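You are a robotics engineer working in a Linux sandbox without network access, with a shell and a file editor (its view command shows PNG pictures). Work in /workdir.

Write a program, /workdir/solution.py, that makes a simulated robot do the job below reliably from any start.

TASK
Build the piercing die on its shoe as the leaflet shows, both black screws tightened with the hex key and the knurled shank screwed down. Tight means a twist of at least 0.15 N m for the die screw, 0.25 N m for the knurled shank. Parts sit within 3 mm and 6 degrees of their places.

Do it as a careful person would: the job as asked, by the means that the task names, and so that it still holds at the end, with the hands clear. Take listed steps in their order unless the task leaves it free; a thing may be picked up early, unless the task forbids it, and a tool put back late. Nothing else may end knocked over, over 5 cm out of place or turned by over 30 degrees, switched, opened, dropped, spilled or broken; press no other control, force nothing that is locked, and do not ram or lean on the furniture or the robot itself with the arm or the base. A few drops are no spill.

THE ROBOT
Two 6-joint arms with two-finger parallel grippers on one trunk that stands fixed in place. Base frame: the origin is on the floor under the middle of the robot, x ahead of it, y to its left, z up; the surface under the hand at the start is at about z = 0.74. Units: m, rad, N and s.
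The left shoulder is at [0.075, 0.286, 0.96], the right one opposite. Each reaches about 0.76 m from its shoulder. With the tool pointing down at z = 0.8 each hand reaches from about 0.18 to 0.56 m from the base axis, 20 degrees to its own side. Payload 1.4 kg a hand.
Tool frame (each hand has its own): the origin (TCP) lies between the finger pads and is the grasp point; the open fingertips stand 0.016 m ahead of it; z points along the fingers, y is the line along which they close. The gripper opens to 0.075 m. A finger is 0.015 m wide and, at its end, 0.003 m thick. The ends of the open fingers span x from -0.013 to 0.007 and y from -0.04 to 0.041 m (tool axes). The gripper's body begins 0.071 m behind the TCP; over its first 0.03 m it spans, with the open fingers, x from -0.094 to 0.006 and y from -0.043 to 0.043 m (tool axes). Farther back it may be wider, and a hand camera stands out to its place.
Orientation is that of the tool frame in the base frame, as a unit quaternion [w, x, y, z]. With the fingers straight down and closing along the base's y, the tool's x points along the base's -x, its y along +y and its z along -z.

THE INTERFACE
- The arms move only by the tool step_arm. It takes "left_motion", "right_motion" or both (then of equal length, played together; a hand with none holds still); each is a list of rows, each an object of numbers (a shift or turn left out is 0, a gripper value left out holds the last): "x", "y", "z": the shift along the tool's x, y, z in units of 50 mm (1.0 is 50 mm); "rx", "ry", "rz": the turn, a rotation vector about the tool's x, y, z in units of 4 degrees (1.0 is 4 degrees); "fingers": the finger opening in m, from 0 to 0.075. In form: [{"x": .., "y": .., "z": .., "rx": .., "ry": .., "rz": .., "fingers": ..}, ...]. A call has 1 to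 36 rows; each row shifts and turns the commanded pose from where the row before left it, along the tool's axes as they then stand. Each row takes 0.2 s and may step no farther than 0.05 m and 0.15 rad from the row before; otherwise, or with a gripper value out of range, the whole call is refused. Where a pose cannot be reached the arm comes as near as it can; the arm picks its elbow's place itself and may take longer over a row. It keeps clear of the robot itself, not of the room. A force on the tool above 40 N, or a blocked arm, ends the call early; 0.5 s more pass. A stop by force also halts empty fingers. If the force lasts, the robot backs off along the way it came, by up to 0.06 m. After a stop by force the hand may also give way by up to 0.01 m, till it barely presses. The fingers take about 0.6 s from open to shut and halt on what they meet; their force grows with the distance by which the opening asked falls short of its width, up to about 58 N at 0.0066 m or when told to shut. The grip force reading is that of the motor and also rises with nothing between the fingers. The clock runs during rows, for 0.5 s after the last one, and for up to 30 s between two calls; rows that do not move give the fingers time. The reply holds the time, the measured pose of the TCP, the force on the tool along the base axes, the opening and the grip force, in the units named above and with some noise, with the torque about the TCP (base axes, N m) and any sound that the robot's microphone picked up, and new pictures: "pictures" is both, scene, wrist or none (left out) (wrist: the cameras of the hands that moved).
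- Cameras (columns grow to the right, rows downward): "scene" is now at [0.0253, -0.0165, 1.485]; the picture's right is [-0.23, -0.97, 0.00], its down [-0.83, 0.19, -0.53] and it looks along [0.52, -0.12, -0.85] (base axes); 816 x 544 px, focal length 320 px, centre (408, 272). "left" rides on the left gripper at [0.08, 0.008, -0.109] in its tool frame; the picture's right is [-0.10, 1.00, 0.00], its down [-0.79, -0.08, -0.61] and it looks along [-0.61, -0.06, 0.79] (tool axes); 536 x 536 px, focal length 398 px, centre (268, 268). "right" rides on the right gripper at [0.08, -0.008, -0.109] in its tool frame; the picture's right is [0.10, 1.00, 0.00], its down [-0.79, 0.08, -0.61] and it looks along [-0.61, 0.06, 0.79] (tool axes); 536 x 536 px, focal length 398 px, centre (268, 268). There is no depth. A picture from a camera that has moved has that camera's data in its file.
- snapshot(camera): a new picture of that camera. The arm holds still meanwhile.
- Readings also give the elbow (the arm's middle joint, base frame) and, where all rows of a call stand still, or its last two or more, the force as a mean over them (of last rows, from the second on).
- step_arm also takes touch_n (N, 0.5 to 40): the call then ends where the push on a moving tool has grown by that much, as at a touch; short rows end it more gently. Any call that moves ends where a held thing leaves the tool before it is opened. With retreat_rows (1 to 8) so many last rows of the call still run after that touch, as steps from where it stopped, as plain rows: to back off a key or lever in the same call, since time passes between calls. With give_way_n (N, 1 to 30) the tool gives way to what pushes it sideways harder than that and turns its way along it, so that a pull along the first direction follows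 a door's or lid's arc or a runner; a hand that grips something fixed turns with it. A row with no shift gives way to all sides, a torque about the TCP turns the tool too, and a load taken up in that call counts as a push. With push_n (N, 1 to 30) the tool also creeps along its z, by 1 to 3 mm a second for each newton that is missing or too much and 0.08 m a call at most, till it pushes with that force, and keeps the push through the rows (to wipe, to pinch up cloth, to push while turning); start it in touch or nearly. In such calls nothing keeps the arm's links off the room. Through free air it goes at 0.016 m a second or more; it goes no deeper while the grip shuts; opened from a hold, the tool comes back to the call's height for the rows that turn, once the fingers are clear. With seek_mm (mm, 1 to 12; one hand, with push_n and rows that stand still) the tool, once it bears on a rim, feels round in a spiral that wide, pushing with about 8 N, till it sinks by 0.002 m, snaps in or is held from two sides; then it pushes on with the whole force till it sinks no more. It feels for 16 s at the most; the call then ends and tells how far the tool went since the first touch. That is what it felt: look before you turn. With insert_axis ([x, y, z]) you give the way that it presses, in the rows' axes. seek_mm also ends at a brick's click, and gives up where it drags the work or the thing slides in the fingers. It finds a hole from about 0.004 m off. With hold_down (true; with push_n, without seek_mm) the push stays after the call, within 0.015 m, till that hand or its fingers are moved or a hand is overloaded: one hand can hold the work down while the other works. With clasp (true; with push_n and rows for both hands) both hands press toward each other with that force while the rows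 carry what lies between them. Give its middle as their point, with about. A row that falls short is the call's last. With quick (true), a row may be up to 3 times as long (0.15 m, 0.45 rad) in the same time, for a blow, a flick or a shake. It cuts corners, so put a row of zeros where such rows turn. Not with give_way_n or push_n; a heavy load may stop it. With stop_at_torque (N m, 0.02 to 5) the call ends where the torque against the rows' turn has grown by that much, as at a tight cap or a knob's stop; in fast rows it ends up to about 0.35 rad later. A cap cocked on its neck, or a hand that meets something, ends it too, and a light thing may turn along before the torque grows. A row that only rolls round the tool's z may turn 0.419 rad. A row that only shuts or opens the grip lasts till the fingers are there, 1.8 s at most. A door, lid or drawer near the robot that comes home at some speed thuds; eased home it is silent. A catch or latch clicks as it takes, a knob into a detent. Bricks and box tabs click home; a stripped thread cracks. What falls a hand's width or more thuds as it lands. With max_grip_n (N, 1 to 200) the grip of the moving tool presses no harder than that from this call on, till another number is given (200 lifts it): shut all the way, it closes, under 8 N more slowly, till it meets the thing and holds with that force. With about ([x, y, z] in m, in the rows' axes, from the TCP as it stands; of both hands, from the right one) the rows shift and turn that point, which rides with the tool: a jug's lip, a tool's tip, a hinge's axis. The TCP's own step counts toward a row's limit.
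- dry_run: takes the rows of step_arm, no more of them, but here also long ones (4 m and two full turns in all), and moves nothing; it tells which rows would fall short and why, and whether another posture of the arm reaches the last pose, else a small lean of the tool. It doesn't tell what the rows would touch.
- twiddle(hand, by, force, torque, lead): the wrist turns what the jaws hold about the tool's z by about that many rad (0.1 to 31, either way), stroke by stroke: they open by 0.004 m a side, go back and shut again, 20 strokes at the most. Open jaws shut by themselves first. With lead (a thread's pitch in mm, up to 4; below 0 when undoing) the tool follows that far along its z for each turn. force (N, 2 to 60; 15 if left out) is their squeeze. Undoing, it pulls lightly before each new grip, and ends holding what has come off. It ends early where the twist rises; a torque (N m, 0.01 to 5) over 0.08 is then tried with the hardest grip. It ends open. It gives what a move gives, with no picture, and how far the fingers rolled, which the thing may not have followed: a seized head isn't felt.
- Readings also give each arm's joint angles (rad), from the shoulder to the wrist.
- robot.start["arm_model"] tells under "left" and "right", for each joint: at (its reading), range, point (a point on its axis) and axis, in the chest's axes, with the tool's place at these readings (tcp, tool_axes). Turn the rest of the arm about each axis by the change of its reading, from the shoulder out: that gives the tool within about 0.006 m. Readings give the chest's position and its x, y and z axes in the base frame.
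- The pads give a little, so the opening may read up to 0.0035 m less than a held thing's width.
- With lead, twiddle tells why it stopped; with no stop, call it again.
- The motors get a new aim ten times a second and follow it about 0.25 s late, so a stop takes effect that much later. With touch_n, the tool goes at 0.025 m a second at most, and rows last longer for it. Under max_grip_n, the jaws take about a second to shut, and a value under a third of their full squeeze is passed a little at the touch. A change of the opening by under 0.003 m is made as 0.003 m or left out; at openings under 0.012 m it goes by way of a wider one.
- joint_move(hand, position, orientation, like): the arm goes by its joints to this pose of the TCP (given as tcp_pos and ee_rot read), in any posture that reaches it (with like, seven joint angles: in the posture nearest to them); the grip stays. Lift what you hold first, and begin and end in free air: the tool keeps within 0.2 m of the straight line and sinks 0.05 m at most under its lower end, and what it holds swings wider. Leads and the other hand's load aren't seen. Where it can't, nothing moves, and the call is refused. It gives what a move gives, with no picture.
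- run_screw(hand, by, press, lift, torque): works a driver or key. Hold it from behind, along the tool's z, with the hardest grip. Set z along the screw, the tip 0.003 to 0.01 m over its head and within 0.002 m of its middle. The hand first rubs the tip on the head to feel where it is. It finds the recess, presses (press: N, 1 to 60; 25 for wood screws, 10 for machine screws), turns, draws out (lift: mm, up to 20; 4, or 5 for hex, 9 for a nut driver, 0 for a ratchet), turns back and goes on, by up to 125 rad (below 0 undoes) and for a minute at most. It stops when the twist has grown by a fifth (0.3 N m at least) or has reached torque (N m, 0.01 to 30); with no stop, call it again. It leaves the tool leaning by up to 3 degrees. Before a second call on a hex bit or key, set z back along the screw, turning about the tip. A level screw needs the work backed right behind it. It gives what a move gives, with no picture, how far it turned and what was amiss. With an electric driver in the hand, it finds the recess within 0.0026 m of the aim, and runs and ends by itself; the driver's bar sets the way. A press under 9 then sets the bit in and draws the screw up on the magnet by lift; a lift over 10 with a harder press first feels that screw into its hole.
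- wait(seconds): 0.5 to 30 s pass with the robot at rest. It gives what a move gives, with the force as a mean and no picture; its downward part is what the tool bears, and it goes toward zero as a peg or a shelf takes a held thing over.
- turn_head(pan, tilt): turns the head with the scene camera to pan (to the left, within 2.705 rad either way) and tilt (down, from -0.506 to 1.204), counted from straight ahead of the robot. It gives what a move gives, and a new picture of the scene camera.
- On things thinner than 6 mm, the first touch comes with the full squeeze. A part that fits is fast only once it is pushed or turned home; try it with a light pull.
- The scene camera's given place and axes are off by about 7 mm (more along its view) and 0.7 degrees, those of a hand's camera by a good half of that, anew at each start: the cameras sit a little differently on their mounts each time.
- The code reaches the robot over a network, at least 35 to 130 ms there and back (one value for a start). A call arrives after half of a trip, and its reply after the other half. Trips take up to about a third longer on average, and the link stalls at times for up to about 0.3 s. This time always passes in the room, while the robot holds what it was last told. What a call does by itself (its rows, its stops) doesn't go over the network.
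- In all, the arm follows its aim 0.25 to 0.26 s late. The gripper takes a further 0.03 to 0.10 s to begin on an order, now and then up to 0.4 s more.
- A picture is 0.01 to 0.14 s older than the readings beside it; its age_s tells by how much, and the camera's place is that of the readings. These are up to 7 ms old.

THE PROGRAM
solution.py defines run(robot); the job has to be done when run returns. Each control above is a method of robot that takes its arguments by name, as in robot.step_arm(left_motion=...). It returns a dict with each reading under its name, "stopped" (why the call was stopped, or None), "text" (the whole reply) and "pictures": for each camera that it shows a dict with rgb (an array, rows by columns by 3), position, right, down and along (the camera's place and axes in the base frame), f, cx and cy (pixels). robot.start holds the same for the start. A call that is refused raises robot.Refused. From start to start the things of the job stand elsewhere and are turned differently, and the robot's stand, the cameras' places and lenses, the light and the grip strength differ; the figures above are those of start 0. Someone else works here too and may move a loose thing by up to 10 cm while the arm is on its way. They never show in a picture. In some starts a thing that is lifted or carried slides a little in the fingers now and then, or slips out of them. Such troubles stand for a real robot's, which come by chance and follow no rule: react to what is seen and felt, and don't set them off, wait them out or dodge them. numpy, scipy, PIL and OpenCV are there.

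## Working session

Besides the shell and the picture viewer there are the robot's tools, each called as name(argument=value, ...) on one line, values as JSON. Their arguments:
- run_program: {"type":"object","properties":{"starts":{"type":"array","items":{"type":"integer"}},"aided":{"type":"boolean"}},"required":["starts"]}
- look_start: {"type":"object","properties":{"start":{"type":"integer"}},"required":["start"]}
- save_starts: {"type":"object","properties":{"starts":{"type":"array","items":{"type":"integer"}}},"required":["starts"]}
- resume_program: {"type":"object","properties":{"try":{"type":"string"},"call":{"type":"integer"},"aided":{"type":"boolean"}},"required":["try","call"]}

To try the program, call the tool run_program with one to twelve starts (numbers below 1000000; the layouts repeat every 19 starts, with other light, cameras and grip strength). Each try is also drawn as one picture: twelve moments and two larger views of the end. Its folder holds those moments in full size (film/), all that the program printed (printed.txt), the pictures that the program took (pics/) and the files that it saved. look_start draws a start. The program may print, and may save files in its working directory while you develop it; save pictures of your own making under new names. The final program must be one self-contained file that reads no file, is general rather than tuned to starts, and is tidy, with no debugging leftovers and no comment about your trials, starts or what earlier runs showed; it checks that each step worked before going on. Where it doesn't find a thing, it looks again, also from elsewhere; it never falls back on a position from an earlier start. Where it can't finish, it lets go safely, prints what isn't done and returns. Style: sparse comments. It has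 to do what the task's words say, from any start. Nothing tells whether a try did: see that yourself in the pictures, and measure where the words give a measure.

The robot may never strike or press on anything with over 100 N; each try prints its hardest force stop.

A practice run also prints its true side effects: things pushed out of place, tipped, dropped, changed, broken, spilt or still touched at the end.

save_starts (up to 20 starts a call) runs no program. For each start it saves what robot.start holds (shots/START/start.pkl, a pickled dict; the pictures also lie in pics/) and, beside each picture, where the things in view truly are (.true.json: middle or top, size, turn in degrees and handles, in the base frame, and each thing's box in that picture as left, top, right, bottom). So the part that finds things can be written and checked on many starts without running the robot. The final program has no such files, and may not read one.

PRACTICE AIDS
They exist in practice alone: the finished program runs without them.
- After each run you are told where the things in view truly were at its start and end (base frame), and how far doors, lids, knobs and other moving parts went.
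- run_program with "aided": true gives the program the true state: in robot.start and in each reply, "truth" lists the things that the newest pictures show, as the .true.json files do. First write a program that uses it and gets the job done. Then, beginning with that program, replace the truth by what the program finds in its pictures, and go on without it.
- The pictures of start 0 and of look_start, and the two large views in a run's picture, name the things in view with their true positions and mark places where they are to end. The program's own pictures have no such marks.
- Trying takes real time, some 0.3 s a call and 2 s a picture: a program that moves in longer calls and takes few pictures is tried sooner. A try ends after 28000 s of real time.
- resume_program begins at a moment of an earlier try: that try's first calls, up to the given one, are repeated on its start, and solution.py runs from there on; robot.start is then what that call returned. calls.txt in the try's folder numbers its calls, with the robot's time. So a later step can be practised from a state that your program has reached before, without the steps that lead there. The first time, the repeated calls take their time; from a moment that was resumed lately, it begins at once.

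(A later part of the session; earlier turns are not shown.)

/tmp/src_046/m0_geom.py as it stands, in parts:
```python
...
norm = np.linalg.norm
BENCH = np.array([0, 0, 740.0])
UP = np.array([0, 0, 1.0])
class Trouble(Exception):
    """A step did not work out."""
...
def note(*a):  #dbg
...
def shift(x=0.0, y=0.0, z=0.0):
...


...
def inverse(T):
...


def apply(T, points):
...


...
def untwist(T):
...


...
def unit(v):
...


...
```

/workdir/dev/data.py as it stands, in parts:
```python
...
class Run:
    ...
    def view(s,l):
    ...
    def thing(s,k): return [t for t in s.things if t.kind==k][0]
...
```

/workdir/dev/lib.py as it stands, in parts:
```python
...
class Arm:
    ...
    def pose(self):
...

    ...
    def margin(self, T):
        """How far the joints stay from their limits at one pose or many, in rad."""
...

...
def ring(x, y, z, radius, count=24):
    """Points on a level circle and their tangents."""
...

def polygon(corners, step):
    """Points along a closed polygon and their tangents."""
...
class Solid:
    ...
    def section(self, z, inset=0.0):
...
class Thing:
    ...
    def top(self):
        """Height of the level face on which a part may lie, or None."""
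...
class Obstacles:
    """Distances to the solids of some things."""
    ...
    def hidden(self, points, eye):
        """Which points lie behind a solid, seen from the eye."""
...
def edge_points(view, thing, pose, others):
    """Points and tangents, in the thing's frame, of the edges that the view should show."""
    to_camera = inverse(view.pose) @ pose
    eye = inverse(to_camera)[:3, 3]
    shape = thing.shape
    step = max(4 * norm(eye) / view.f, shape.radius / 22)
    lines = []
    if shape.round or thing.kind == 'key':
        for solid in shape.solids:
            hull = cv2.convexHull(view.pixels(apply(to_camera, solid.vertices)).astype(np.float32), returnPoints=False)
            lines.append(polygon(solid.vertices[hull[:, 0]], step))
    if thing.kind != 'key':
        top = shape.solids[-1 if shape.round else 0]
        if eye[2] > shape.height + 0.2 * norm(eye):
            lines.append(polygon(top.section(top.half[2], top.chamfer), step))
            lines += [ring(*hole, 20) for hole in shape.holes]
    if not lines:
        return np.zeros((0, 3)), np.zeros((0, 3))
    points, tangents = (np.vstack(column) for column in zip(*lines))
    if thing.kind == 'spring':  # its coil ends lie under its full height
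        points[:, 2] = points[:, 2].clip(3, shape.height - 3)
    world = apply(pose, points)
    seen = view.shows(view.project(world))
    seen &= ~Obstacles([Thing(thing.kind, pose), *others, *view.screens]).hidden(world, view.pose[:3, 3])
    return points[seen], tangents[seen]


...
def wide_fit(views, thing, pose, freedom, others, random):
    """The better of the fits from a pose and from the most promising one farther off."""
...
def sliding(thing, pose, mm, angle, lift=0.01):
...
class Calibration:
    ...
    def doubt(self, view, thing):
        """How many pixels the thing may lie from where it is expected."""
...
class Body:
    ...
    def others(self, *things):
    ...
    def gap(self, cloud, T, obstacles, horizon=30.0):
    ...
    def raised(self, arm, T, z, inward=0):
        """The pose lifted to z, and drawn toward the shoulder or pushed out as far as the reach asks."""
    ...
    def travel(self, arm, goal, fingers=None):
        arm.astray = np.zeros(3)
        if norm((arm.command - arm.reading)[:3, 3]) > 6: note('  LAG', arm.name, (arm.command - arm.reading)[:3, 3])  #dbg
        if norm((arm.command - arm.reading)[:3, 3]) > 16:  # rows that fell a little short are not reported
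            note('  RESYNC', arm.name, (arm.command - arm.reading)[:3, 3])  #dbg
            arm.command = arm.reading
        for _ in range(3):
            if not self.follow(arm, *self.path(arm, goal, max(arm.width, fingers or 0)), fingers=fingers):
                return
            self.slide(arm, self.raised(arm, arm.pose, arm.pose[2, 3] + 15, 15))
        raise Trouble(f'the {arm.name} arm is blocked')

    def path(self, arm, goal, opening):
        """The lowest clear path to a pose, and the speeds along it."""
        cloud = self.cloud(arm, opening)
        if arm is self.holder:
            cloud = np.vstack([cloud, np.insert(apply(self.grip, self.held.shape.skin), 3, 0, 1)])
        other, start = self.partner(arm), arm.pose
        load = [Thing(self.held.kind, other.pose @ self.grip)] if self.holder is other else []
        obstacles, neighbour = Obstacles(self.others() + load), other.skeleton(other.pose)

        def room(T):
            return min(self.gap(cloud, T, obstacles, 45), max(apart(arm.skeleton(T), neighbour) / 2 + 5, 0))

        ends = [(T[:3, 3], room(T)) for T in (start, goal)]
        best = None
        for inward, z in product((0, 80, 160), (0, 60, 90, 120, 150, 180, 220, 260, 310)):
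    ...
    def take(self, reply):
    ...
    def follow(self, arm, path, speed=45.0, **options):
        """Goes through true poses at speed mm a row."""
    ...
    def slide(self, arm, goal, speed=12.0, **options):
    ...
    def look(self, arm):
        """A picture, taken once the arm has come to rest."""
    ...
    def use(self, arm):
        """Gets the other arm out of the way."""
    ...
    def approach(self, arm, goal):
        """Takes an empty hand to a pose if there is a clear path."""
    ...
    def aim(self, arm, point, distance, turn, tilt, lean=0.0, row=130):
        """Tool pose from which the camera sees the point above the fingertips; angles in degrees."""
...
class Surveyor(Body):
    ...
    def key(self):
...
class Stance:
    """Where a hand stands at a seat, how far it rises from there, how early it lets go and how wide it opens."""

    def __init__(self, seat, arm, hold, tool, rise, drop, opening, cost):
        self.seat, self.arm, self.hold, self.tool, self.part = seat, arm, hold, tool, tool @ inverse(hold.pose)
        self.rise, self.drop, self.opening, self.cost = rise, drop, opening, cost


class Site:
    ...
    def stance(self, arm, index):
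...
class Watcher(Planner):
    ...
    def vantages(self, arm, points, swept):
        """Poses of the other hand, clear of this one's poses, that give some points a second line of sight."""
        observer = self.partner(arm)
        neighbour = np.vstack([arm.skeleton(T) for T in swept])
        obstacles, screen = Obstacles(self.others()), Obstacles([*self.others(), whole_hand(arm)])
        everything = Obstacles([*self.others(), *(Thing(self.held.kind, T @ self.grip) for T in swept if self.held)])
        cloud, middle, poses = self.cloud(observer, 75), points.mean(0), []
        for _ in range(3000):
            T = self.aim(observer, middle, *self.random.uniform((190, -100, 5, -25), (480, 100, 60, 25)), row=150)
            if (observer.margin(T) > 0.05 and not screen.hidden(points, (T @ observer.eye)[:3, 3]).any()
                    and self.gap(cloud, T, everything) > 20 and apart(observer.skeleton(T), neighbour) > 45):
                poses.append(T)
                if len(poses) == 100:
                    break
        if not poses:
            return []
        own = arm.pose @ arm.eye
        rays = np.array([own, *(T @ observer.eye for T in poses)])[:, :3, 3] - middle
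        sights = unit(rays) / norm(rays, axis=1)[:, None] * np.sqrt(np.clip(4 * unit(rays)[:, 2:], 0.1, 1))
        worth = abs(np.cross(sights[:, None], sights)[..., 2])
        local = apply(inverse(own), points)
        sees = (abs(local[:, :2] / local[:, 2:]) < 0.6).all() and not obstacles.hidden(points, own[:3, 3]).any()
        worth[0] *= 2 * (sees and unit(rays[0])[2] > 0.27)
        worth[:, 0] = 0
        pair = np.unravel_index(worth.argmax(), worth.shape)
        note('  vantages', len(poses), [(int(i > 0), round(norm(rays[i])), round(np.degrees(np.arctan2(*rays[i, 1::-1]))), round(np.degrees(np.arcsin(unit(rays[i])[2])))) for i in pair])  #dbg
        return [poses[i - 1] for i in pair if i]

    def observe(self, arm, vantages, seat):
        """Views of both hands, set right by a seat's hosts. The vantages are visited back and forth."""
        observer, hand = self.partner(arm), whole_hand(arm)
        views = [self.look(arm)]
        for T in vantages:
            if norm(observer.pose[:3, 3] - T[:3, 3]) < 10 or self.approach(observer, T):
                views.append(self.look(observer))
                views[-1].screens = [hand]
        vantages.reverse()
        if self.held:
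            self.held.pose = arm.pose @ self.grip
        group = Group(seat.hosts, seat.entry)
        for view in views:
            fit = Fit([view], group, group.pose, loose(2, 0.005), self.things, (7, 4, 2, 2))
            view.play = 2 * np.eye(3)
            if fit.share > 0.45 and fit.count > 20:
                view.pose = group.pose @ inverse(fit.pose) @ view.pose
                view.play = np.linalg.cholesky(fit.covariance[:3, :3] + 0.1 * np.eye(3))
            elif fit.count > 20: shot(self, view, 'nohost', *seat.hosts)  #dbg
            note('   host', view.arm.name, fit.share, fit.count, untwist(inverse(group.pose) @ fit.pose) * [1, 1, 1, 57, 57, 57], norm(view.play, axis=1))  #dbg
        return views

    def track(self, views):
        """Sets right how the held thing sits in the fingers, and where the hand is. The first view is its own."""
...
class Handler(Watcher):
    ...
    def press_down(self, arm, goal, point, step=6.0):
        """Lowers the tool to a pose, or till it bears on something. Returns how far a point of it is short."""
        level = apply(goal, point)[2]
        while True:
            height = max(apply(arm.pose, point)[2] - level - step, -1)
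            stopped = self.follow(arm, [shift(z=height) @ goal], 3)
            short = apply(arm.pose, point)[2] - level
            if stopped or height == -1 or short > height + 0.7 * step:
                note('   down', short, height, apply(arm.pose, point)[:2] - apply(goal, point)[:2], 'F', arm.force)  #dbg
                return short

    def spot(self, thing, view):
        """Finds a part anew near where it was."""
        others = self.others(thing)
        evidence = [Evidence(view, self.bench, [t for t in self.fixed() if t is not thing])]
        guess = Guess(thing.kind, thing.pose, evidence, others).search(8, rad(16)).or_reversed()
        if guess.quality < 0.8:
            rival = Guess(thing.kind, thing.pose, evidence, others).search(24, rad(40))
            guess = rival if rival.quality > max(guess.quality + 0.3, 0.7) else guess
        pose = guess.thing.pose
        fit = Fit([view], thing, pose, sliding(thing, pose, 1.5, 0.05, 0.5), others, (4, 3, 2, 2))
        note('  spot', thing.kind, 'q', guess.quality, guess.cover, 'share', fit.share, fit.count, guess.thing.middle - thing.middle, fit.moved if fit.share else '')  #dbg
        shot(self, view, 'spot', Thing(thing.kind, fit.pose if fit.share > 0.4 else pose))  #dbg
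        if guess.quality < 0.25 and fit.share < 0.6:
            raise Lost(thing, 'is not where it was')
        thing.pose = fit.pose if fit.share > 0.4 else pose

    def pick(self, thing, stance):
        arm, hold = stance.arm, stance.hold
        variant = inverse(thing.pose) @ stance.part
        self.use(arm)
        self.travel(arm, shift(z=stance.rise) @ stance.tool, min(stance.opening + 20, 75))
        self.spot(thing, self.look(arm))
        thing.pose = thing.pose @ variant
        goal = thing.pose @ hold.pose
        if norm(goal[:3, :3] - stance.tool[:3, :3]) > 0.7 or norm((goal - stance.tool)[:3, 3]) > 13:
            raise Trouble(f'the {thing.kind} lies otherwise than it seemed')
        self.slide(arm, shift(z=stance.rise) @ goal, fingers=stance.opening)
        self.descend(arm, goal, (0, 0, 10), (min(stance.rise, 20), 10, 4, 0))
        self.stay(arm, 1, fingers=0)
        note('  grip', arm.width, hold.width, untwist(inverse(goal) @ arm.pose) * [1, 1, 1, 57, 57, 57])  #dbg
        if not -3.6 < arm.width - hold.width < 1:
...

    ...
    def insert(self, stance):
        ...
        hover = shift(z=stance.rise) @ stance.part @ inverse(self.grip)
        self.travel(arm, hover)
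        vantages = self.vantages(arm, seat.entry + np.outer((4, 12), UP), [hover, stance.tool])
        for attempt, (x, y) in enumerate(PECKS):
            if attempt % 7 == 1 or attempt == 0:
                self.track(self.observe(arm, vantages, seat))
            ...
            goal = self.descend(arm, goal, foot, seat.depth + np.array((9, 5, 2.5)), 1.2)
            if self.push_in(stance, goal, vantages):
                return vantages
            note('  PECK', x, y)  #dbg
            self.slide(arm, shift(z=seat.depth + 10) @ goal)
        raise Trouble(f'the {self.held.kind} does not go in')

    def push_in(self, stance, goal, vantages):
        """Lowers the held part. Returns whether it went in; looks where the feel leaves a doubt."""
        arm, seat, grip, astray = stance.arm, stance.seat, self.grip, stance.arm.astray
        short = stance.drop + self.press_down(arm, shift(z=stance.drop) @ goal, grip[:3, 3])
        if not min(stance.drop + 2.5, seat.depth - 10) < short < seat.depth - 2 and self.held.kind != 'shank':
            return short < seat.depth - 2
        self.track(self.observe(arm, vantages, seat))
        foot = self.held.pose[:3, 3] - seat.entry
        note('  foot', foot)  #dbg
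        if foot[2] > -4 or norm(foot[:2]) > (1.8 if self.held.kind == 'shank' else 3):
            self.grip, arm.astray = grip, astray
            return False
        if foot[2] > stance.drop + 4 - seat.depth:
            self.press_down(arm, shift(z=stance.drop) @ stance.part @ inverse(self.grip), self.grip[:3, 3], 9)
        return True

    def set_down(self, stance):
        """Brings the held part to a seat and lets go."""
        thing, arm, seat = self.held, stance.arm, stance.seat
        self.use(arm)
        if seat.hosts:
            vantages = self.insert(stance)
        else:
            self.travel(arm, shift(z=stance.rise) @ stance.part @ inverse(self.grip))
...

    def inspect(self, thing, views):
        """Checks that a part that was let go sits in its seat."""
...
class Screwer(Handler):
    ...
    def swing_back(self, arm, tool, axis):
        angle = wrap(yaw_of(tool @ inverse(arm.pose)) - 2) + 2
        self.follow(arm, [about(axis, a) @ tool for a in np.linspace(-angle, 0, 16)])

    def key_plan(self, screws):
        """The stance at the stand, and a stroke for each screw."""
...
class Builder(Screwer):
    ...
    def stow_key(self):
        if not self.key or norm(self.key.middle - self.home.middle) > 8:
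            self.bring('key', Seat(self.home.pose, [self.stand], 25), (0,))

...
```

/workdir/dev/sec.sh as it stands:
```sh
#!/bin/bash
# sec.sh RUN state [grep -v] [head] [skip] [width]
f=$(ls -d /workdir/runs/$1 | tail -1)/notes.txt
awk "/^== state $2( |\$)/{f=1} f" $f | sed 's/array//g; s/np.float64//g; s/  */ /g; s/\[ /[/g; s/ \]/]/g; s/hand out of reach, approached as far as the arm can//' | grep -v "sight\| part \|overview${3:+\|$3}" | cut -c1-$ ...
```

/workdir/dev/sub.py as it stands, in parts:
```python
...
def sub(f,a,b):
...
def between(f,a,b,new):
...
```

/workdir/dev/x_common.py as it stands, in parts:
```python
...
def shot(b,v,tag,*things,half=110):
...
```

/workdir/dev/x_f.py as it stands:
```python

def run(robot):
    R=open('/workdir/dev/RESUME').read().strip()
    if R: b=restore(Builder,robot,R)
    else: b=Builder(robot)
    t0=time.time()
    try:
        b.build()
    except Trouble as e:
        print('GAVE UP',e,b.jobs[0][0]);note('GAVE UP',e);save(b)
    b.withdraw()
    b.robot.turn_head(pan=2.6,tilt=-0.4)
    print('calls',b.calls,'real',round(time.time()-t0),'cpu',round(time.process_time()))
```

```bash
cd /workdir; sed 's/array//g; s/np.float64//g; s/  */ /g' runs/047_start0/notes.txt | awk '/TROUBLE a screw/{f=1} f' | grep -v "wide\| part \|sight" | cut -c1-170 | head -44; echo ...; dev/sec.sh 047_start0 1644 "wide" 40;  echo; dev/sec.sh 047_start4 995 "wide\|host" 45
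```

```text
TROUBLE a screw does not get tight
 LAG right [-12.54 -6.98 2.24]
 STOP right None [('right hand out of reach, approached as far as the arm can', "row 16 (row 16: the arm can't take that pose from this posture; short by 0.009 m and 0.07
 vantages 3 [(1, 459, 119, 10), (1, 475, 117, 10)]
 LAG left [-6.37 -2.94 -1.03]
 host right 0.0 0 [0. 0. 0. 0. 0. 0.] [2. 2. 2.]
 host left 0.0 0 [0. 0. 0. 0. 0. 0.] [2. 2. 2.]
 host left 0.0 0 [0. 0. 0. 0. 0. 0.] [2. 2. 2.]
 track 3 0.88 280 [-0.82 4.65 -0.1 ] slip [ 2.53 -0.4 -2.79 -0.01 -0.24 0.24] arm [0.17 1.54 0.13] [1.79 1.18 1.17]
 miss [-0.65 0.85 0.5 ]
 down 0.95 -1 [ 0.41 -3.03] F [-9.2 2.1 -0.6]
 LAG left [ 1.24 -2.82 5.28]
 host right 0.0 0 [0. 0. 0. 0. 0. 0.] [2. 2. 2.]
 host left 0.0 0 [0. 0. 0. 0. 0. 0.] [2. 2. 2.]
 host left 0.0 0 [0. 0. 0. 0. 0. 0.] [2. 2. 2.]
 inspect key 0.33 264 [-1.74 0.14 0.43] 0.85 [0.33, 0.33, 0.3, 0.25, 0.24, 0.23] 
LOST the key is not in its place
sweep 70 11 2 0
key plan 9.35 right tilt 48.0 17 [126]
 settle 2 [ 1.2 -0.2 0.2] [0.04 0.01 0.03]
 spot key q 1.76 0.35 share 0.59 140 [-2. -2. 0.] [-1.51 0.34 -0.12 -0.12]
 miss [-0.3 0.2 -1.67]
 grip 17.2 18 [-2.21 0.41 -0.46 0.22 -0.31 0.86]
== state 1491 
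 vantages 100 [(1, 457, 155, 18), (1, 324, 76, 14)]
 LAG left [-8.27 -3.44 -1.33]
 host right 0.52 163 [ 0.98 1.31 -0.67 -0.23 -0.05 -0.19] [0.36 0.85 0.69]
 host left 0.75 212 [-0.54 0.49 1.07 -0.22 -0.06 0.03] [1.34 0.66 0.67]
 host left 0.63 221 [-0.34 -0.19 1.84 -0.21 0.07 -0.06] [0.48 1.14 0.53]
 track 3 0.85 332 [-2.08 -0.83 1. ] slip [ 0.05 0.41 -0.61 -0.35 -0.3 0.62] arm [-0.49 -1.23 0.65] [0.41 0.27 0.33]
 head [ 525.61 -185.11 49.43] 0.85 40 (([0.39, 2.11, 0.07]), -16.0, 0) 
 miss [-0.45 -0.01 0.97]
 in [ 1.9 0.8 -0.26] [ 3.5 -1.9 5.5]
 wound 126.34 Tz 0.01 [] F [-4. -3.6 0.2] off [ 7.08 -1.54 1.74]
 host right 0.53 139 [ 0.95 -0.62 -0.12 -0.18 -0.08 -0.09] [0.37 0.8 0.67]
 host left 0.63 222 [-0.15 -0.16 1.73 -0.25 0.11 0. ] [0.48 1.13 0.53]
 host left 0.74 212 [-0.84 -0.14 1.15 -0.23 -0.11 0.04] [1.33 0.67 0.66]
 track 3 0.85 336 [-0.96 0.95 -0.45] slip [-0.02 -0.21 -0.66 -0.04 -0.14 -0.09] arm [-1.66 0.01 -0.26] [0.41 0.27 0.33]
 head [ 525.64 -185.12 49.33] 0.82 40 (([0.36, 2.12, 0.17]), -17.0, 0) 
 miss [-0.46 -0.1 1.03]
 in [ 0.75 1.18 -0.14] [ 4.1 -2.4 4.4]
 wound 126.5 Tz 0.02 [] F [-3.6 -3. -0.4] off [ 5.68 -1.22 -0.03]
 host right 0.57 126 [-0.55 -0.33 -0.42 -0.09 -0.04 -0.12] [0.37 0.81 0.68]
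 host left 0.75 213 [-0.73 -0.64 0.57 -0.25 -0.06 0.03] [1.36 0.69 0.68]
...
== state 1644 
 host right 0.0 3 [0. 0. 0. 0. 0. 0.] [2. 2. 2.]
 track 1 0.93 145 [0.73 -2.2 -0.02] slip [-1.04 0.31 1.11 0.1 -0.45 -0.11] arm [0. 0. -0.] [2.18 2. 2.]
 miss [3.43 -0.33 2.49]
 miss [-3.47 0.46 -3.53]
 miss [-3.75 0.44 -3.63]
 down 0.62 -1 [-1.4 -0.37] F [2. -1.6 0.4]
 host right 0.0 4 [0. 0. 0. 0. 0. 0.] [2. 2. 2.]
 inspect key 0.08 140 [0.05 -0.93 0.66] 0.72 [0.08, 0.08, 0.05, 0.04, 0.04, 0.04] 
LOST the key is not in its place
sweep 70 10 3 0
== state 1700 put the key back
== state 1700 fit a pillar
pillar plan right 1.35 1.35 tilt 48 [-7.17 0. 83.48] drop 0 [544.72 116.03 61.] to [507.72 -220.43 5.5]
 spot pillar q 2.43 0.75 share 0.49 88 [10.5 9. 0.] [-1.31 -0.71 -0.28 0.19]
 miss [-0.04 -0.39 1.27]
 grip 14.8 16.0 [-0.13 0.57 0.83 0.06 0.31 0.11]
 LAG right [1.6 3.36 7.63]
 vantages 48 [(1, 451, 79, 24), (1, 431, 155, 21)]
 LAG left [-10.47 -6.74 -4.83]
 host right 0.69 58 [-0.42 -1.13 0.35 0.18 0.31 -0.14] [0.94 0.61 0.74]
 host left 0.7 243 [0.54 -0.33 0.11 -0.08 0.34 0.05] [0.4 0.79 0.47]
 host left 0.71 244 [-0.45 0.18 0.38 0.01 0.03 0.09] [0.76 0.38 0.42]
 track 3 0.64 180 [-6.54 8.52 2.] slip [3.38 0.54 -4.89 0.08 2.46 -0.13] arm [-0.14 1.85 1.] [0.51 0.27 0.46]
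 miss [-11.68 10.21 -14.73]
 miss [-11.17 8.85 -14.66]
 miss [-8.26 7.41 -14.07]
 down 62.87 55.27 [11.86 -9.77] F [1.4 -1. 3.6]
 PECK 0.0 0.0
 host right 0.29 69 [0.25 0.32 1.3 0.09 0.02 -0.02] [2. 2. 2.]
 host left 0.73 204 [-0.55 -0.28 0.22 0.04 0.06 0.05] [0.77 0.39 0.42]
 host left 0.67 230 [-1.73 -1.4 0.32 0.06 0.25 -0.15] [0.4 0.82 0.48]
 track 3 0.57 181 [-8.39 5.75 -1.99] slip [2.23 -0.04 -3.28 0.48 2.69 -0.61] arm [-2.61 2.72 -0.49] [0.51 0.38 0.67]
 miss [-8.39 8.34 -11.16]
 miss [-7.88 7.41 -11.44]
 miss [-5.86 5.05 -10.96]
 down 59.66 52.16 [9.9 -7.76] F [1.1 -0.4 1.2]
 PECK -0.0 0.0
 miss [-6.38 6.3 -9.56]
 miss [-5.75 4.45 -9.59]

== state 995 
 vantages 16 [(1, 467, 99, 9), (1, 416, 130, 16)]
 LAG left [-5.48 -1.98 -1.93]
 track 3 0.88 265 [-1.43 3.05 2.3] slip [1.24 -0.12 -2.71 -0.12 -0.28 -0.12] arm [-1.05 0.9 1.18] [0.92 0.4 0.59]
 miss [-0.25 -0.34 0.49]
 down 17.06 11.46 [-1.45 2.19] F [4.3 1.5 9.5]
 track 3 0.85 249 [0.62 4.18 0.84] slip [0.8 -0.16 -1.2 -0.12 0.25 -0.01] arm [-0.15 3.27 1.6] [0.97 0.37 0.54]
 foot [2.08 2.4 -1.01]
 PECK 0.0 0.0
 track 3 0.89 247 [-0.1 1.77 -0.98] slip [-0.13 -0.05 -0.01 -0.09 -0.11 -0.03] arm [-1.23 2.96 0.12] [0.93 0.41 0.58]
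 miss [0.74 -0.51 -1.23]
 down 17.59 12.6 [-4.19 -0.69] F [-3. 1.3 5.6]
 track 3 0.86 257 [0.89 1.32 1.66] slip [0.38 -0.11 -0.54 -0.11 0.15 -0.01] arm [-0.25 3.38 1.61] [0.98 0.37 0.54]
 foot [-0.19 -0.53 -0.77]
 PECK -0.0 0.0
 miss [0.22 0.54 0.33]
 down 0.34 -1 [-4.18 0.28] F [-7.5 1.1 1.4]
 LAG left [0.73 0.18 6.43]
 inspect key 0.37 279 [2.64 2.01 0.89] 0.04 [0.37, 0.36, 0.38, 0.23, 0.2, 0.16] 
TROUBLE the key does not sit right
== state 1058 put the key back
== state 1058 fit a pillar
pillar plan left 1.06 1.12 tilt 40 [-5.92 0. 84.39] drop 0 [490.97 175.58 61.] to [462.72 -163.32 5.5]
 spot pillar q 2.47 0.84 share 0.85 109 [6. 0. 0.] [-1.95 -0.54 -0.41 0.25]
 miss [-0.29 0.07 -1.11]
 grip 15.1 16.0 [-1.46 0. 0.03 0.06 -0.05 0.65]
 vantages 100 [(1, 411, 176, 22), (1, 275, -107, 12)]
 settle 2 [-2.2 1.4 -0.6] [0. 0. 0.05]
 track 3 0.85 199 [-0.36 -0.32 2.7] slip [-1.54 -0.1 -0.15 -0.01 -0.1 -0.02] arm [-1.18 0.62 1.63] [0.47 0.31 0.38]
 miss [0. 0.75 -0.6]
 down -1.82 -1 [-3.63 2.27] F [1.5 -1.8 3.7]
 inspect pillar 0.86 235 [0.04 0.21 -0.74] 0.04 [0.86, 0.76, 0.75, 0.74, 0.74, 0.73] (([-4.72, -4.68, -0.5]), -166.0, 0)
== state 1098 fit a pillar
pillar plan left 0.64 0.65 tilt 24 [-3.96 0. 93.52] drop 0 [492.92 225.07 61.] to [460.13 -47.35 5.5]
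 spot pillar q 1.08 0.76 share 0.85 105 [-2. -1. 0.] [0.13 -0.13 -0.04 0.08]
 miss [-0.4 0.02 0.07]
 grip 15.1 16.0 [-0.19 0.56 0.19 0.01 0.64 0.5]
 vantages 100 [(0, 218, 129, 55), (1, 271, -152, 14)]
 track 2 0.81 161 [-0.91 -1.12 0.63] slip [-0.22 -0.31 -0.31 0.01 -0.22 0.] arm [-0.98 -0.59 0.26] [0.33 0.33 0.31]
 miss [0.66 -0.56 0.33]
 down -0.69 -1 [-2.85 2.02] F [-3. 2.3 2.1]
 inspect pillar 0.79 174 [0.13 -0.21 -1.73] 0.02 [0.79, 0.63, 0.65, 0.62, 0.6, 0.57] (([-2.13, -4.65, -0.5]), -87.0, 0)
== state 1129 fit a spring
spring plan right 0.53 0.51 tilt 16 [-3.71 0. 42.06] drop 0 [576.98 -280.45 25.] to [462.72 -163.32 25.]
 spot spring q 1.94 1.0 share 0.7 104 [-1. 0. 0.] [0.04 -0.39 -1.11 0.86]
```

```bash
cd /workdir; dev/sec.sh 047_start0 2468 "wide\|host" 40; sed 's/array//g; s/np.float64//g; s/  */ /g' runs/047_start0/notes.txt | awk '/== state 1700 fit a pillar/{f=1} /== state 2468/{f=0} f' | grep -v "wide\|host\|miss\|PECK\|down\|track" | cut -c1-170 | head -30; dev/sec.sh 047_start3 1070 "wide\|host" 22
```

```text
== state 2468 fit a pillar
 LAG right [1.91 -3.08 -6.49]
 LAG left [-12.57 -3.24 0.17]
 LAG left [-7.47 -1.23 1.61]
 LAG left [-5.07 3.74 2.88]
 LAG left [-5.83 4.18 2.7]
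 LAG left [-7.1 2.07 2.88]
 LAG left [-7.93 1.58 3.44]
 LAG left [-7.26 0.36 2.05]
 LAG left [-6.25 -0.85 0.31]
 LAG left [-7.28 1.07 2.8]
sweep 533 36 114 1
GAVE UP no pillar is within reach
== state 2586 
 LAG left [-7.71 -0.08 -0.47]
== state 1700 fit a pillar
pillar plan right 1.35 1.35 tilt 48 [-7.17 0. 83.48] drop 0 [544.72 116.03 61. ] to [ 507.72 -220.43 5.5 ]
 spot pillar q 2.43 0.75 share 0.49 88 [10.5 9. 0. ] [-1.31 -0.71 -0.28 0.19]
 grip 14.8 16.0 [-0.13 0.57 0.83 0.06 0.31 0.11]
 LAG right [1.6 3.36 7.63]
 vantages 48 [(1, 451, 79, 24), (1, 431, 155, 21)]
 LAG left [-10.47 -6.74 -4.83]
 LAG left [-2.62 3.12 5.35]
TROUBLE the pillar does not go in
 LAG right [5.56 7.66 3.71]
 vantages 100 [(1, 316, 171, 21), (1, 288, 103, 22)]
 LAG left [-12.17 -1.64 -0.53]
 foot [ 1.61 1.33 -1.86]
 settle 2 [ 0.5 0.4 -3.4] [ 0.06 -0.05 0.01]
 inspect pillar 0.2 196 [-0.07 0.7 -0.34] -0.08 [0.2, 0.23, 0.19, 0.22, 0.19, 0.29] (([ 8.28, -26.03, -29. ]), 127.0, 90)
LOST the pillar is not in its place
 LAG left [-9.87 -3.04 -4.03]
 LAG left [-4.56 3.87 3. ]
 LAG left [-6.09 2.12 1.25]
 LAG left [-5.86 0.06 1.84]
sweep 67 10 0 0
 part pillar [545.39 166.03 61. ] 0 2.15 2386 5.16
 LAG left [-11.97 -1.34 -2.33]
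 LAG left [-0.07 2.74 6.01]
 LAG left [-2.67 3.85 6.1 ]
 LAG left [-4.3 4.49 2.09]
 LAG left [-5.14 3.47 3.99]
 LAG left [-5.99 1.81 2.71]
 LAG left [-4.75 5.09 0.86]
 LAG left [-8.15 0.99 1.57]
== state 1070 fit a bush
bush plan right 0.46 1.59 tilt 0 [1.5 0. 33.] drop 6 [531.6 -186.57 13.5] to [413.11 -164.64 75.]
 spot bush q 2.49 1.0 share 0.52 154 [1.5 0. 0.] [-0.43 0.25 -2.09 -0.05]
 miss [0.22 -0.73 0.57]
 grip 28.2 30.0 [-0.58 0.23 1.01 0.09 0.15 0.39]
 vantages 100 [(0, 157, 110, 63), (1, 327, 158, 24)]
 track 2 0.62 181 [0.18 -1.07 -0.41] slip [-0.81 0.35 1.04 -0.12 0.16 -0.] arm [-0.41 -0.46 0.63] [0.39 0.34 0.53]
 miss [-0.08 -0.45 0.12]
 down 9.94 5.53 [-0.3 1.61] F [-2.9 -1.9 7.9]
 track 2 0.72 145 [0.56 0.84 1.03] slip [1.97 -0.23 -2.07 -0.06 -1.55 -0.] arm [0.69 -0.81 -0.38] [0.85 0.38 1.06]
 foot [-0.59 1. -25.6]
 down 8.64 0.4 [-0.73 2.02] F [1.2 -2.7 14.2]
 inspect bush 0.54 200 [0.4 -0.36 13.58] -0.13 [0.3, 0.4, 0.28, 0.54, 0.51, 0.51] (([-7.11, -2.36, 15.5]), 89.0, 2)
TROUBLE the bush does not sit right
bush plan right 0.49 1.59 tilt 0 [1.5 0. 33.] drop 6 [413.52 -165. 102.08] to [413.11 -164.64 75.]
 spot bush q 2.35 0.19 share 0.44 124 [-2. 1.5 0.] [0.29 -0.14 1.41 0.01]
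 miss [0.28 0.11 -0.63]
 grip 27.8 30.0 [-0.56 0.03 0.31 -0.04 0.27 0.31]
 vantages 100 [(0, 158, 110, 62), (1, 308, 171, 11)]
 tight path -11.7 left [134.2 564.32 260.26] [257.3 -131.58 192.67] 6.3
 track 2 0.71 153 [1.48 -0.93 1.57] slip [-0.56 0.27 -1.45 -0.42 -1.73 0.01] arm [0.69 0.22 0.17] [1.5 1.79 1.44]
 miss [-0.3 -0.01 0.22]
```

```bash
cd /workdir; dev/sec.sh 047_start3 1070 "wide\|host" 100 23; dev/sec.sh 047_start4 1129 "wide\|host\|miss\|vant\|spot\|grip" 60 
```

```text
 down 1.22 -1 [1.44 -0.31] F [-0.5 0.3 0.9]
 inspect bush 0.69 173 [0.01 0.47 0.18] -0.15 [0.69, 0.38, 0.32, 0.27, 0.25, 0.21] (([-6.11, -3.36, 0.5]), 84.0, 0)
== state 1148 fit a bush
bush plan right 2.73 2.02 tilt 24 [-3.1 0. 32.66] drop 6 [588.55 -528.09 13.5] to [411.99 -48.64 75.]
 tight path -10.72 left [256.13 -130.08 192.53] [129.88 560.8 260.] 7.28
 tight path -6.82 right [414.27 -165.76 165.9] [585.56 -528.89 53.] 1.31
 spot bush q 2.18 1.0 share 0.58 173 [0. 0. 0.] [0.33 -0.08 -0.14 0.3]
 miss [0.08 -0.4 0.98]
 grip 28.5 30.0 [-0.18 0.22 0.97 0.27 0.06 0.41]
 tight path -2.15 right [564.99 -519.41 42.84] [412.01 -51.19 159.85] -10.16
 vantages 100 [(0, 151, -85, 42), (1, 312, 157, 20)]
 track 2 0.55 190 [-2.55 3.01 -0.36] slip [-1.34 0.22 2.6 -0. 0.91 -0.03] arm [-2.34 1.14 1.47] [0.39 0.33 0.35]
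 miss [0.06 -0.03 -0.05]
 down 1.63 -1 [0.89 0.87] F [-0.4 -0.9 1.1]
 inspect bush 0.58 165 [-0.13 0.05 1.33] 0.03 [0.58, 0.52, 0.33, 0.3, 0.24, 0.18] (([-3.99, -3.36, 0.5]), -9.0, 0)
== state 1187 fit a punch
punch plan right 0.67 1.69 tilt 24 [-3.1 0. 53.66] drop 4 [567.15 -80. 23.5] to [410.14 -118.93 56.]
 spot punch q 1.98 0.58 share 0.72 102 [1. -1.5 0.] [0.24 0.11 -1.06 -0.18]
 miss [-0.2 0.57 -0.02]
 grip 12.5 14.0 [0.59 -0.49 0.16 0.1 0.01 0.18]
 vantages 100 [(0, 166, -86, 48), (1, 337, 161, 23)]
 LAG left [-6.12 -4.43 -0.58]
 track 2 0.97 102 [-3.36 0.94 -0.11] slip [-0.95 0.26 1.61 -0.12 0.1 0.06] arm [-3. -0.5 0.98] [0.34 0.32 0.34]
 miss [-0.96 -0.23 -1.38]
 down 1.32 -1 [0.97 0.89] F [1. -0.3 0.9]
 inspect punch 0.83 84 [0.08 0.04 0.37] -0.01 [0.83, 0.71, 0.27, 0.25, 0.25, 0.16] (([-3.14, -3.07, 0.5]), 104.0, 0)
== state 1227 fit a punch
punch plan right 0.84 1.98 tilt 32 [-4.56 0. 53.12] drop 4 [567. -15.85 23.5] to [410.1 -93.93 56.]
 spot punch q 2.44 0.6 share 0.78 107 [-0.5 -2.5 0.] [0.72 0.8 -0.95 -0.11]
 miss [-0.07 -0.2 -0.01]
 grip 12.5 14.0 [0.21 -0.16 0.23 0.02 -0.15 0.08]
 vantages 100 [(0, 161, -87, 41), (1, 334, 166, 18)]
 track 2 0.95 110 [-3.28 0.63 -0.05] slip [-0.16 0.08 0.7 0.31 -0.58 -0.2] arm [-3.51 -0.34 0.46] [0.34 0.32 0.31]
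 miss [-0.14 -0.73 -0.74]
 down 2.05 -1 [0.11 1.03] F [0.1 0.1 1.1]
 inspect punch 0.81 89 [0.05 0.08 0.61] 0.06 [0.81, 0.32, 0.25, 0.24, 0.18, 0.16] (([-3.1 , -3.07, 0.5]), 167.0, 0)
== state 1266 fit a shank
shank plan left 1.2 2.33 tilt -64 [7.19 0. 48.51] drop 0 [550.88 232.94 19.06] to [410.12 -106.43 92.5]
 spot shank q 2.33 0.85 share 0.8 158 [-1.5 -3. 0.] [0.82 -0.77 0.6 -0.05]
 miss [0.6 0.69 0.67]
 grip 19.2 20.0 [0.09 -0.09 0.96 0.35 0.3 0.3]
 vantages 100 [(0, 206, -161, 70), (1, 275, -86, 16)]
 track 2 0.77 127 [-3.3 -0.53 0.2] slip [-0.07 -0.17 -0.7 0.01 0.51 0.05] arm [-2.99 -0.67 -0.04] [0.29 0.46 0.33]
 miss [0.08 -0.11 1.2]
 down -4.51 -1 [-3.62 0.25] F [-1. 0.3 -1.5]
 track 2 0.64 112 [-0.86 0.76 0.7] slip [-0.28 0.11 -0.33 0.11 0.51 0.21] arm [-3.81 0.02 0.77] [0.31 0.46 0.35]
 foot [-0.33 0.15 -8.65]
 inspect shank 0.75 222 [0.13 0.04 0.02] -0.37 [0.75, 0.62, 0.46, 0.46] 
== state 1301 screw the shank down
stroke right 168 4.08 (0, 0, 8) tilt 0.0
 grip 42.6 [2.68 1.92 2.83] 
 wound 168.08 Tz 0.12 [] F [4.3 -1.8 6.3] off [1.86 0.04 4.03]
 grip 42.9 [3.07 1. 1.74] 
 wound 167.82 Tz 0.09 [] F [4.5 2.3 1.4] off [2.49 1.39 2.96]
 grip 42.9 [3.43 0.99 2.12] 
 wound 167.49 Tz 0.03 [] F [4.1 1.8 1.7] off [3.02 0.7 3.96]
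 grip 42.6 [3.95 0.81 3.31] 
 wound 167.25 Tz 0.09 [] F [4.6 2.5 2.7] off [2.85 0.28 4.49]
 grip 42.9 [4.53 -0.39 3.39] 
 wound 167.4 Tz 0.08 [] F [4.4 1.5 0.3] off [2.77 1.21 4.8]
 grip 42.9 [4.1 -0.16 3.58] 
 wound 167.49 Tz 0.06 [] F [4.8 2.2 1.3] off [3.48 0.6 5.08]
 grip 42.9 [4.68 -0.63 3.74] 
 wound 167.09 Tz 0.05 [] F [4.7 2.6 3.9] off [3.53 0.27 5.4]
 grip 42.9 [4.86 -0.83 4.55] 
 wound 167.25 Tz 0.09 [] F [3.8 1.6 0.5] off [3.56 0.64 5.9]
 grip 42.9 [5.05 -1.01 4.4] 
 STOP right stopped in row 30 (right hand): the torque grew by the amount asked; the commanded pose is now the measured one [] [-3.9 -1.1 -0.2] 42.9
 wound 144.3 Tz 0.58 [0.58] F [-1.4 -2.8 7.] off [1.5 -0.5 4.76]
 inspect shank 0.71 157 [0.25 -0.4 -0.74] -0.35 [0.71, 0.72, 0.37, 0.33, 0.33] 
== state 1129 fit a spring
spring plan right 0.53 0.51 tilt 16 [-3.71 0. 42.06] drop 0 [576.98 -280.45 25.] to [462.72 -163.32 25.]
 LAG left [-5.58 -2.18 -2.73]
 track 2 0.81 108 [-0.41 0.89 1.7] slip [-0.13 0.05 1.11 -0.14 -0.01 0.03] arm [-0.7 0.56 2.74] [0.37 0.35 0.45]
 down 2.64 -1 [-2.96 1.] F [2.1 0.4 8.6]
 track 2 0.6 91 [0.67 0.29 1.07] slip [-0.63 0.21 -0.96 0.18 -1.4 -0.04] arm [-1.02 0.16 2.67] [0.74 0.35 1.57]
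 foot [0.5 0.02 -88.32]
 inspect spring 0.68 133 [-0.25 -0.48 -0.37] -0.15 [0.68, 0.62, 0.49, 0.53, 0.44, 0.43] (([-4.72, -5.68, 0.]), 94.0, 0)
== state 1181 fit a spring
spring plan left 1.24 1.06 tilt 40 [-5.92 0. 41.39] drop 0 [630.14 7.55 25.] to [460.13 -47.35 25.]
 track 2 0.57 101 [-0.22 6.03 1.02] slip [2.61 -0.58 -1.66 0.2 0.91 -0.16] arm [0.63 2.42 1.32] [0.42 0.34 0.33]
 down 1.62 -1 [0.22 1.47] F [1.9 -0.2 5.8]
 inspect spring 0.66 95 [-0.11 -0.1 -0.82] -0.2 [0.66, 0.6, 0.48, 0.43, 0.35, 0.4] (([-2.13, -4.65, 0.]), 144.0, 0)
== state 1224 fit a plate
plate plan right 0.43 0.58 tilt 8 [-1.11 0. 17.92] drop 0 [414.86 -466.04 9.] to [461.42 -105.34 75.]
 LAG right [4.17 -1.48 4.47]
 LAG left [-5.68 -0.28 -2.33]
 track 2 0.96 169 [-1.38 0. -0.5] slip [0.06 0.25 0.34 0.12 -0.18 -0.02] arm [-1.15 -0.02 -0.16] [2.03 0.72 1.98]
 down 0.49 -1 [-1.55 1.88] F [-0.1 0.8 0.1]
 inspect plate 0.81 359 [0.88 0.38 0.3] -0.16 [0.81, 0.56, 0.29, 0.3, 0.28, 0.31] (([-2.42, -4.66, 0.]), 90.0, 0)
== state 1262 fit a bush
bush plan right 0.41 1.67 tilt 0 [1.5 0. 33.] drop 6 [511.42 -294.46 13.5] to [462.72 -163.32 75.]
 LAG left [-3.48 -0.08 -5.03]
 track 2 0.66 151 [-0.17 -0.04 -1.97] slip [1.81 0.31 -0.19 0.12 -2.41 0.01] arm [-0.35 0.78 -2.09] [0.37 0.32 0.44]
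 down 1.96 -1 [-2.39 2.44] F [-0.7 -0.2 2.2]
 inspect bush 0.71 168 [0.01 0.1 0.86] -0.01 [0.71, 0.66, 0.54, 0.29, 0.24, 0.25] (([-4.72, -4.68, 0.5]), 122.0, 0)
== state 1303 fit a bush
bush plan right 2.76 2.41 tilt 56 [-9.1 0. 33.76] drop 3 [753.98 -399.95 13.5] to [460.13 -47.35 75.]
 LAG right [3.22 -2.44 8.17]
 LAG left [-9.98 -1.78 -3.53]
 track 3 0.57 203 [-0.58 -0.56 -1.01] slip [-0.61 0.01 1.53 0.14 -0.18 -0.24] arm [-1.85 -1.7 -0.66] [0.37 0.29 0.25]
 down -0.91 -1 [-0.85 1.63] F [0.6 0.5 1.6]
 inspect bush 0.5 244 [-0.22 -0.15 1.31] 0.18 [0.5, 0.36, 0.33, 0.29, 0.24, 0.32] (([-1.13, -4.65, 0.5]), 158.0, 0)
== state 1344 fit a punch
punch plan right 0.4 1.73 tilt 0 [1.5 0. 52.] drop 4 [318.26 -92.88 23.5] to [462.55 -117.45 56.]
 track 2 0.81 98 [-0.32 -0.13 1.35] slip [-0.69 -0.01 -0.86 0.16 0.03 -0.01] arm [-0.38 0.56 0.49] [0.34 0.33 0.38]
 down 2.9 -1 [-0.75 2.04] F [-0.5 -0.3 5.6]
 track 2 0.7 43 [0.14 -0.07 0.87] slip [0.47 0.11 -0.78 0.03 -0.24 -0.01] arm [-0.24 0.18 0.59] [0.54 0.46 0.45]
 foot [-0.15 0.49 -32.22]
 inspect punch 0.73 88 [-0.01 0.02 0.41] 0.02 [0.73, 0.74, 0.3, 0.18, 0.18, 0.2] (([-3.55, -4.55, 0.5]), 179.0, 0)
== state 1385 fit a punch
punch plan right 0.67 1.69 tilt 24 [-3.1 0. 53.66] drop 4 [548.26 -44.17 23.5] to [462.06 -92.46 56.]
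 LAG left [-4.08 -2.58 -5.93]
 track 2 0.79 99 [-0.21 0.39 0.96] slip [-0.43 -0.13 -0.29 0.32 -0.55 -0.15] arm [-0.79 -0.2 0.52] [0.35 0.33 0.33]
 down 2.26 -1 [-0.37 2.15] F [-0.4 -0.4 3.9]
 inspect punch 0.74 91 [-0.05 0.12 0.91] 0.08 [0.74, 0.68, 0.3, 0.26, 0.2, 0.28] (([-3.06, -4.54, 0.5]), 165.0, 0)
== state 1423 fit a shank
shank plan right 1.22 2.54 tilt 72 [-7.61 0. 47.47] drop 0 [309.08 -139.88 19.06] to [462.3 -104.96 92.5]
 LAG right [-2.22 -6.29 6.39]
 LAG left [-4.18 -3.98 -6.43]
 LAG left [-5.74 -3.29 -0.14]
 track 3 0.77 313 [-2.05 0.31 -0.94] slip [-0.12 0.06 -0.57 0.12 0.33 -0.46] arm [-1.24 0.43 -1.24] [0.29 0.28 0.22]
 down -4.75 -1 [-3.12 -0.07] F [-0.4 0. -1.8]
 track 3 0.81 286 [-0.98 -0.52 -0.35] slip [0.15 0.09 -0.4 -0.01 -0.16 -0.01] arm [-1.95 -0.24 -1.57] [0.28 0.28 0.21]
 foot [-0.36 -0.03 -10.75]
 inspect shank 0.75 322 [0.09 0.14 -0.03] -0.04 [0.75, 0.34, 0.41, 0.37] 
== state 1466 screw the shank down
stroke right 168 4.11 (0, 0, 8) tilt 8.0
 wound 167.39 Tz 0.06 [] F [3.6 0.6 7.3] off [-0.14 -0.98 2.89]
 wound 167.82 Tz 0.07 [] F [-1.8 -2.3 -0.4] off [-1.2 1.58 1.13]
```

```bash
cd /workdir; cat dev/sub.py; cat > /tmp/e.py <<'EOF'
from sub import *
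between('m5_','        if norm((arm.command - arm.reading)[:3, 3]) > 6','        for _ in range(3):\n            if not self.follow','')
sub('m5_',"""fingers=fingers):
                return
            self.slide(arm, self.raised(arm, arm.pose, arm.pose[2, 3] + 15, 15))
        raise Trouble(f'the {arm.name} arm is blocked')
""","""fingers=fingers):
                return self.anchor(arm)
            self.slide(arm, self.raised(arm, arm.pose, arm.pose[2, 3] + 15, 15))
        raise Trouble(f'the {arm.name} arm is blocked')

    def anchor(self, arm):
        \"\"\"Names the commanded pose outright where the sum of the rows has strayed from it.\"\"\"
        lag = untwist(inverse(arm.command) @ arm.reading)
        if norm(lag[:3]) > 2.5 or norm(lag[3:]) > 0.017:
            x, y, z, w = Rotation.from_matrix(arm.command[:3, :3]).as_quat().tolist()
            try:
                self.take(self.robot.joint_move(hand=arm.name, position=((arm.command[:3, 3] + BENCH) / 1000).tolist(),
                                                orientation=[w, x, y, z], like=list(self.reply[arm.name + '_joint angles'])))
                if norm(lag[:3]) > 5 or norm((arm.command - arm.reading)[:3, 3]) > 4: note('  lag', arm.name, lag[:3], untwist(inverse(arm.command) @ arm.reading)[:3], self.reply['stopped'])  #dbg
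            except self.robot.Refused as refusal:
                note('  REFUSED', arm.name, lag[:3], refusal)  #dbg
                if norm(lag[:3]) > 8:
                    arm.command = arm.reading
""")
sub('m5_',"except self.robot.Refused as refusal:\n                note('  REFUSED', arm.name, lag[:3], refusal)  #dbg","except self.robot.Refused:\n                note('  REFUSED', arm.name, lag[:3], sys.exc_info()[1])  #dbg")
sub('m8b_',"""np.linspace(-angle, 0, 16)])
""","""np.linspace(-angle, 0, 16)])
        self.anchor(arm)
""")
sub('m4_',"""        if eye[2] > shape.height + 0.2 * norm(eye):
            lines.append(polygon(top.section(top.half[2], top.chamfer), step))
            lines += [ring(*hole, 20) for hole in shape.holes]
""","""        steepness = (eye[2] - top.pose[2, 3] - top.half[2]) / norm(eye)
        if steepness > (0.2 if shape.round else 0.14):
            lines.append(polygon(top.section(top.half[2], top.chamfer), step))
            lines += [ring(*hole, 20) for hole in shape.holes if steepness > 0.2]
""")
sub('m8_',"(480, 100, 60, 25)","(600, 100, 60, 25)")
sub('m8_',"""            view.play = 2 * np.eye(3)
            if fit.share""","""            view.play = (2 if view.arm is arm else 3.5) * np.eye(3)
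            if fit.share""")
between('m8_','        level = apply(goal, point)[2]\n','    def spot(','''        level, free = apply(goal, point)[2], min(arm.force[2], 3)
        height = short = apply(arm.pose, point)[2] - level
        while True:
            height = max(min(short - step, height - 2), -1)
            stopped = self.follow(arm, [shift(z=height) @ goal], 3)
            short = apply(arm.pose, point)[2] - level
            if stopped or height == -1 or short - height > step * (0.7 if arm.force[2] > free + 4 else 1.6):
                note('   down', short, height, apply(arm.pose, point)[:2] - apply(goal, point)[:2], 'F', arm.force, free)  #dbg
                return short

''')
between('m8_','    def pick(self','        goal = thing.pose @ hold.pose','''    def sight(self, thing, view):
        """Sets a hand right by a low view of a part, which tells little of how far off that is."""
        others, view.play = self.others(thing), 2 * np.eye(3)
        fit = wide_fit([view], thing, thing.pose, sliding(thing, thing.pose, 0.5, 0.02), others, self.random)
        note('  sight', thing.kind, fit.share, fit.count, fit.pose[:3, 3] - fit.poses[0][:3, 3])  #dbg
        shot(self, view, 'spot', Thing(thing.kind, fit.poses[0]))  #dbg
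        if fit.share > 0.4:
            view.arm.astray = view.arm.astray + fit.pose[:3, 3] - fit.poses[0][:3, 3]
            thing.pose = fit.pose

    def look_down(self, arm, thing, near):
        """A steep view of a part, from a place near a pose."""
        obstacles, screen, cloud = Obstacles(self.others()), Obstacles(self.others(thing)), self.cloud(arm, 75)
        points, best = apply(thing.pose, thing.shape.skin[::5]), (np.inf, None)
        for _ in range(600):
            T = self.aim(arm, thing.middle, *self.random.uniform((190, -70, -10, -15), (400, 70, 45, 15)))
            eye = (T @ arm.eye)[:3, 3]
            cost = (norm(eye - thing.middle) / 60 + 20 * max(0.75 - unit(eye - thing.middle)[2], 0)
                    + norm(untwist(inverse(near) @ T)[3:]))
            if cost < best[0] and arm.margin(T) > 0.05 and self.gap(cloud, T, obstacles) > 20:
                best = min(best, (cost + 8 * screen.hidden(points, eye).mean(), T), key=lambda choice: choice[0])
        if best[1] is not None:
            self.approach(arm, best[1])
        return self.look(arm)

    def pick(self, thing, stance):
        arm, hold = stance.arm, stance.hold
        variant, hover = inverse(thing.pose) @ stance.part, shift(z=stance.rise) @ stance.tool
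        low = unit((hover @ arm.eye)[:3, 3] - apply(stance.tool, hold.pinch))[2] < 0.5
        self.use(arm)
        if low:
            self.spot(thing, self.look_down(arm, thing, hover))
        self.travel(arm, hover, min(stance.opening + 20, 75))
        (self.sight if low else self.spot)(thing, self.look(arm))
        thing.pose = thing.pose @ variant
        stance.astray = (arm.astray + (stance.part - thing.pose)[:3, 3]).clip(-4, 4)
''')
sub('m8_',"""        self.travel(arm, hover)
        vantages = self.vantages(arm, seat.entry + np.outer((4, 12), UP), [hover, stance.tool])
""","""        self.travel(arm, hover)
        arm.astray, jams = stance.astray, 0
        vantages = self.vantages(arm, seat.entry + np.outer((4, 12), UP), [hover, stance.tool])
""")
sub('m8_',"""            if self.push_in(stance, goal, vantages):
                return vantages
            note('  PECK', x, y)  #dbg
""","""            short = self.push_in(stance, goal, vantages)
            jams += short < seat.depth
            if short < 4 or jams == 3:
                return vantages
            note('  PECK', x, y, short)  #dbg
""")
between('m8_','    def push_in(','    def set_down(','''    def push_in(self, stance, goal, vantages):
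        """Lowers the held part, and looks where the feel leaves a doubt. Returns how far it stuck short, or inf."""
        arm, seat, grip, astray = stance.arm, stance.seat, self.grip, stance.arm.astray
        short = stance.drop + self.press_down(arm, shift(z=stance.drop) @ goal, grip[:3, 3])
        if short > seat.depth - 2:
            return np.inf
        if short < min(stance.drop + 3, seat.depth - 10) and self.held.kind != 'shank':
            return 0
        self.track(self.observe(arm, vantages, seat))
        foot = self.held.pose[:3, 3] - seat.entry
        note('  foot', foot)  #dbg
        if foot[2] > -4 or norm(foot[:2]) > (1.8 if self.held.kind == 'shank' else 3):
            self.grip, arm.astray = grip, astray
            return np.inf
        if foot[2] < stance.drop + 4 - seat.depth or self.held.kind == 'shank':
            return 0
        return self.press_down(arm, shift(z=stance.drop) @ stance.part @ inverse(self.grip), self.grip[:3, 3], 9)

''')
sub('m8_',"""        if seat.hosts:
            self.inspect(thing, self.observe(arm, vantages, seat))
""","""        if thing.kind == 'key':  # it may lean in its stand
            thing.pose = stance.part
            self.spot(thing, self.look_down(arm, thing, arm.pose))
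        elif seat.hosts:
            self.inspect(thing, self.observe(arm, vantages, seat))
""")
sub('m7_',"""how early it lets go and how wide it opens.\"\"\"
""","""how early it lets go and how wide it opens.\"\"\"
    astray = np.zeros(3)
""")
sub('m9_build',"norm(self.key.middle - self.home.middle) > 8","norm(self.key.middle - self.home.middle) > 20")
EOF
PYTHONPATH=dev python /tmp/e.py; head -30 src/m0_geom.py; cat dev/build.py
```

```text
import os
os.chdir('/workdir')
def sub(f,a,b):
    import glob
    f=glob.glob(f'src/{f}*.py')[0] if '/' not in f else f
    s=open(f).read();assert a in s,(f,a);open(f,'w').write(s.replace(a,b))
def between(f,a,b,new):
    import glob
    f=glob.glob(f'src/{f}*.py')[0] if '/' not in f else f
    s=open(f).read();i=s.index(a);j=s.index(b,i) if b else len(s);open(f,'w').write(s[:i]+new+s[j:])
"""Builds the piercing die on its shoe.

Lengths are in mm. The world frame is the base frame with z = 0 on the bench top.
"""
from collections import Counter
from functools import cache
from itertools import product

import cv2
import numpy as np
from scipy.optimize import least_squares
from scipy.spatial.transform import Rotation
import pickle, time, os  #dbg

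cv2.setNumThreads(1)
rad = np.radians
norm = np.linalg.norm
BENCH = np.array([0, 0, 740.0])
UP = np.array([0, 0, 1.0])


class Trouble(Exception):
    """A step did not work out."""


class Lost(Trouble):
    """A thing is no longer where it was thought to be."""

    def __init__(self, thing, how):
        super().__init__(f'the {thing.kind} {how}')
import sys,glob,re,os
os.chdir('/workdir')
final='final' in sys.argv
main=[a for a in sys.argv[1:] if a!='final']
files=sorted(f for f in glob.glob('src/m*.py') if not (main and 'main' in f))+main
s=''.join(open(f).read() for f in files)
if final:
    s=''.join(l for l in s.splitlines(True) if '#dbg' not in l)
    s=re.sub(r'\n{4,}','\n\n\n',s)
open('solution.py','w').write(s)
open('dev/lib.py','w').write(''.join(open(f).read() for f in sorted(glob.glob('src/m*.py'))))
compile(s,'solution.py','exec')
```

```bash
cd /workdir; sed -i 's/^import pickle, time, os  #dbg/import pickle, time, os, sys  #dbg/' src/m0_geom.py; python dev/build.py dev/x_common.py dev/x_f.py; cat dev/RESUME; du -sh runs; df -h /workdir | tail -1
```

```text
7.9G	runs
/dev/vda        252G  9.4G   72G  12% /
```

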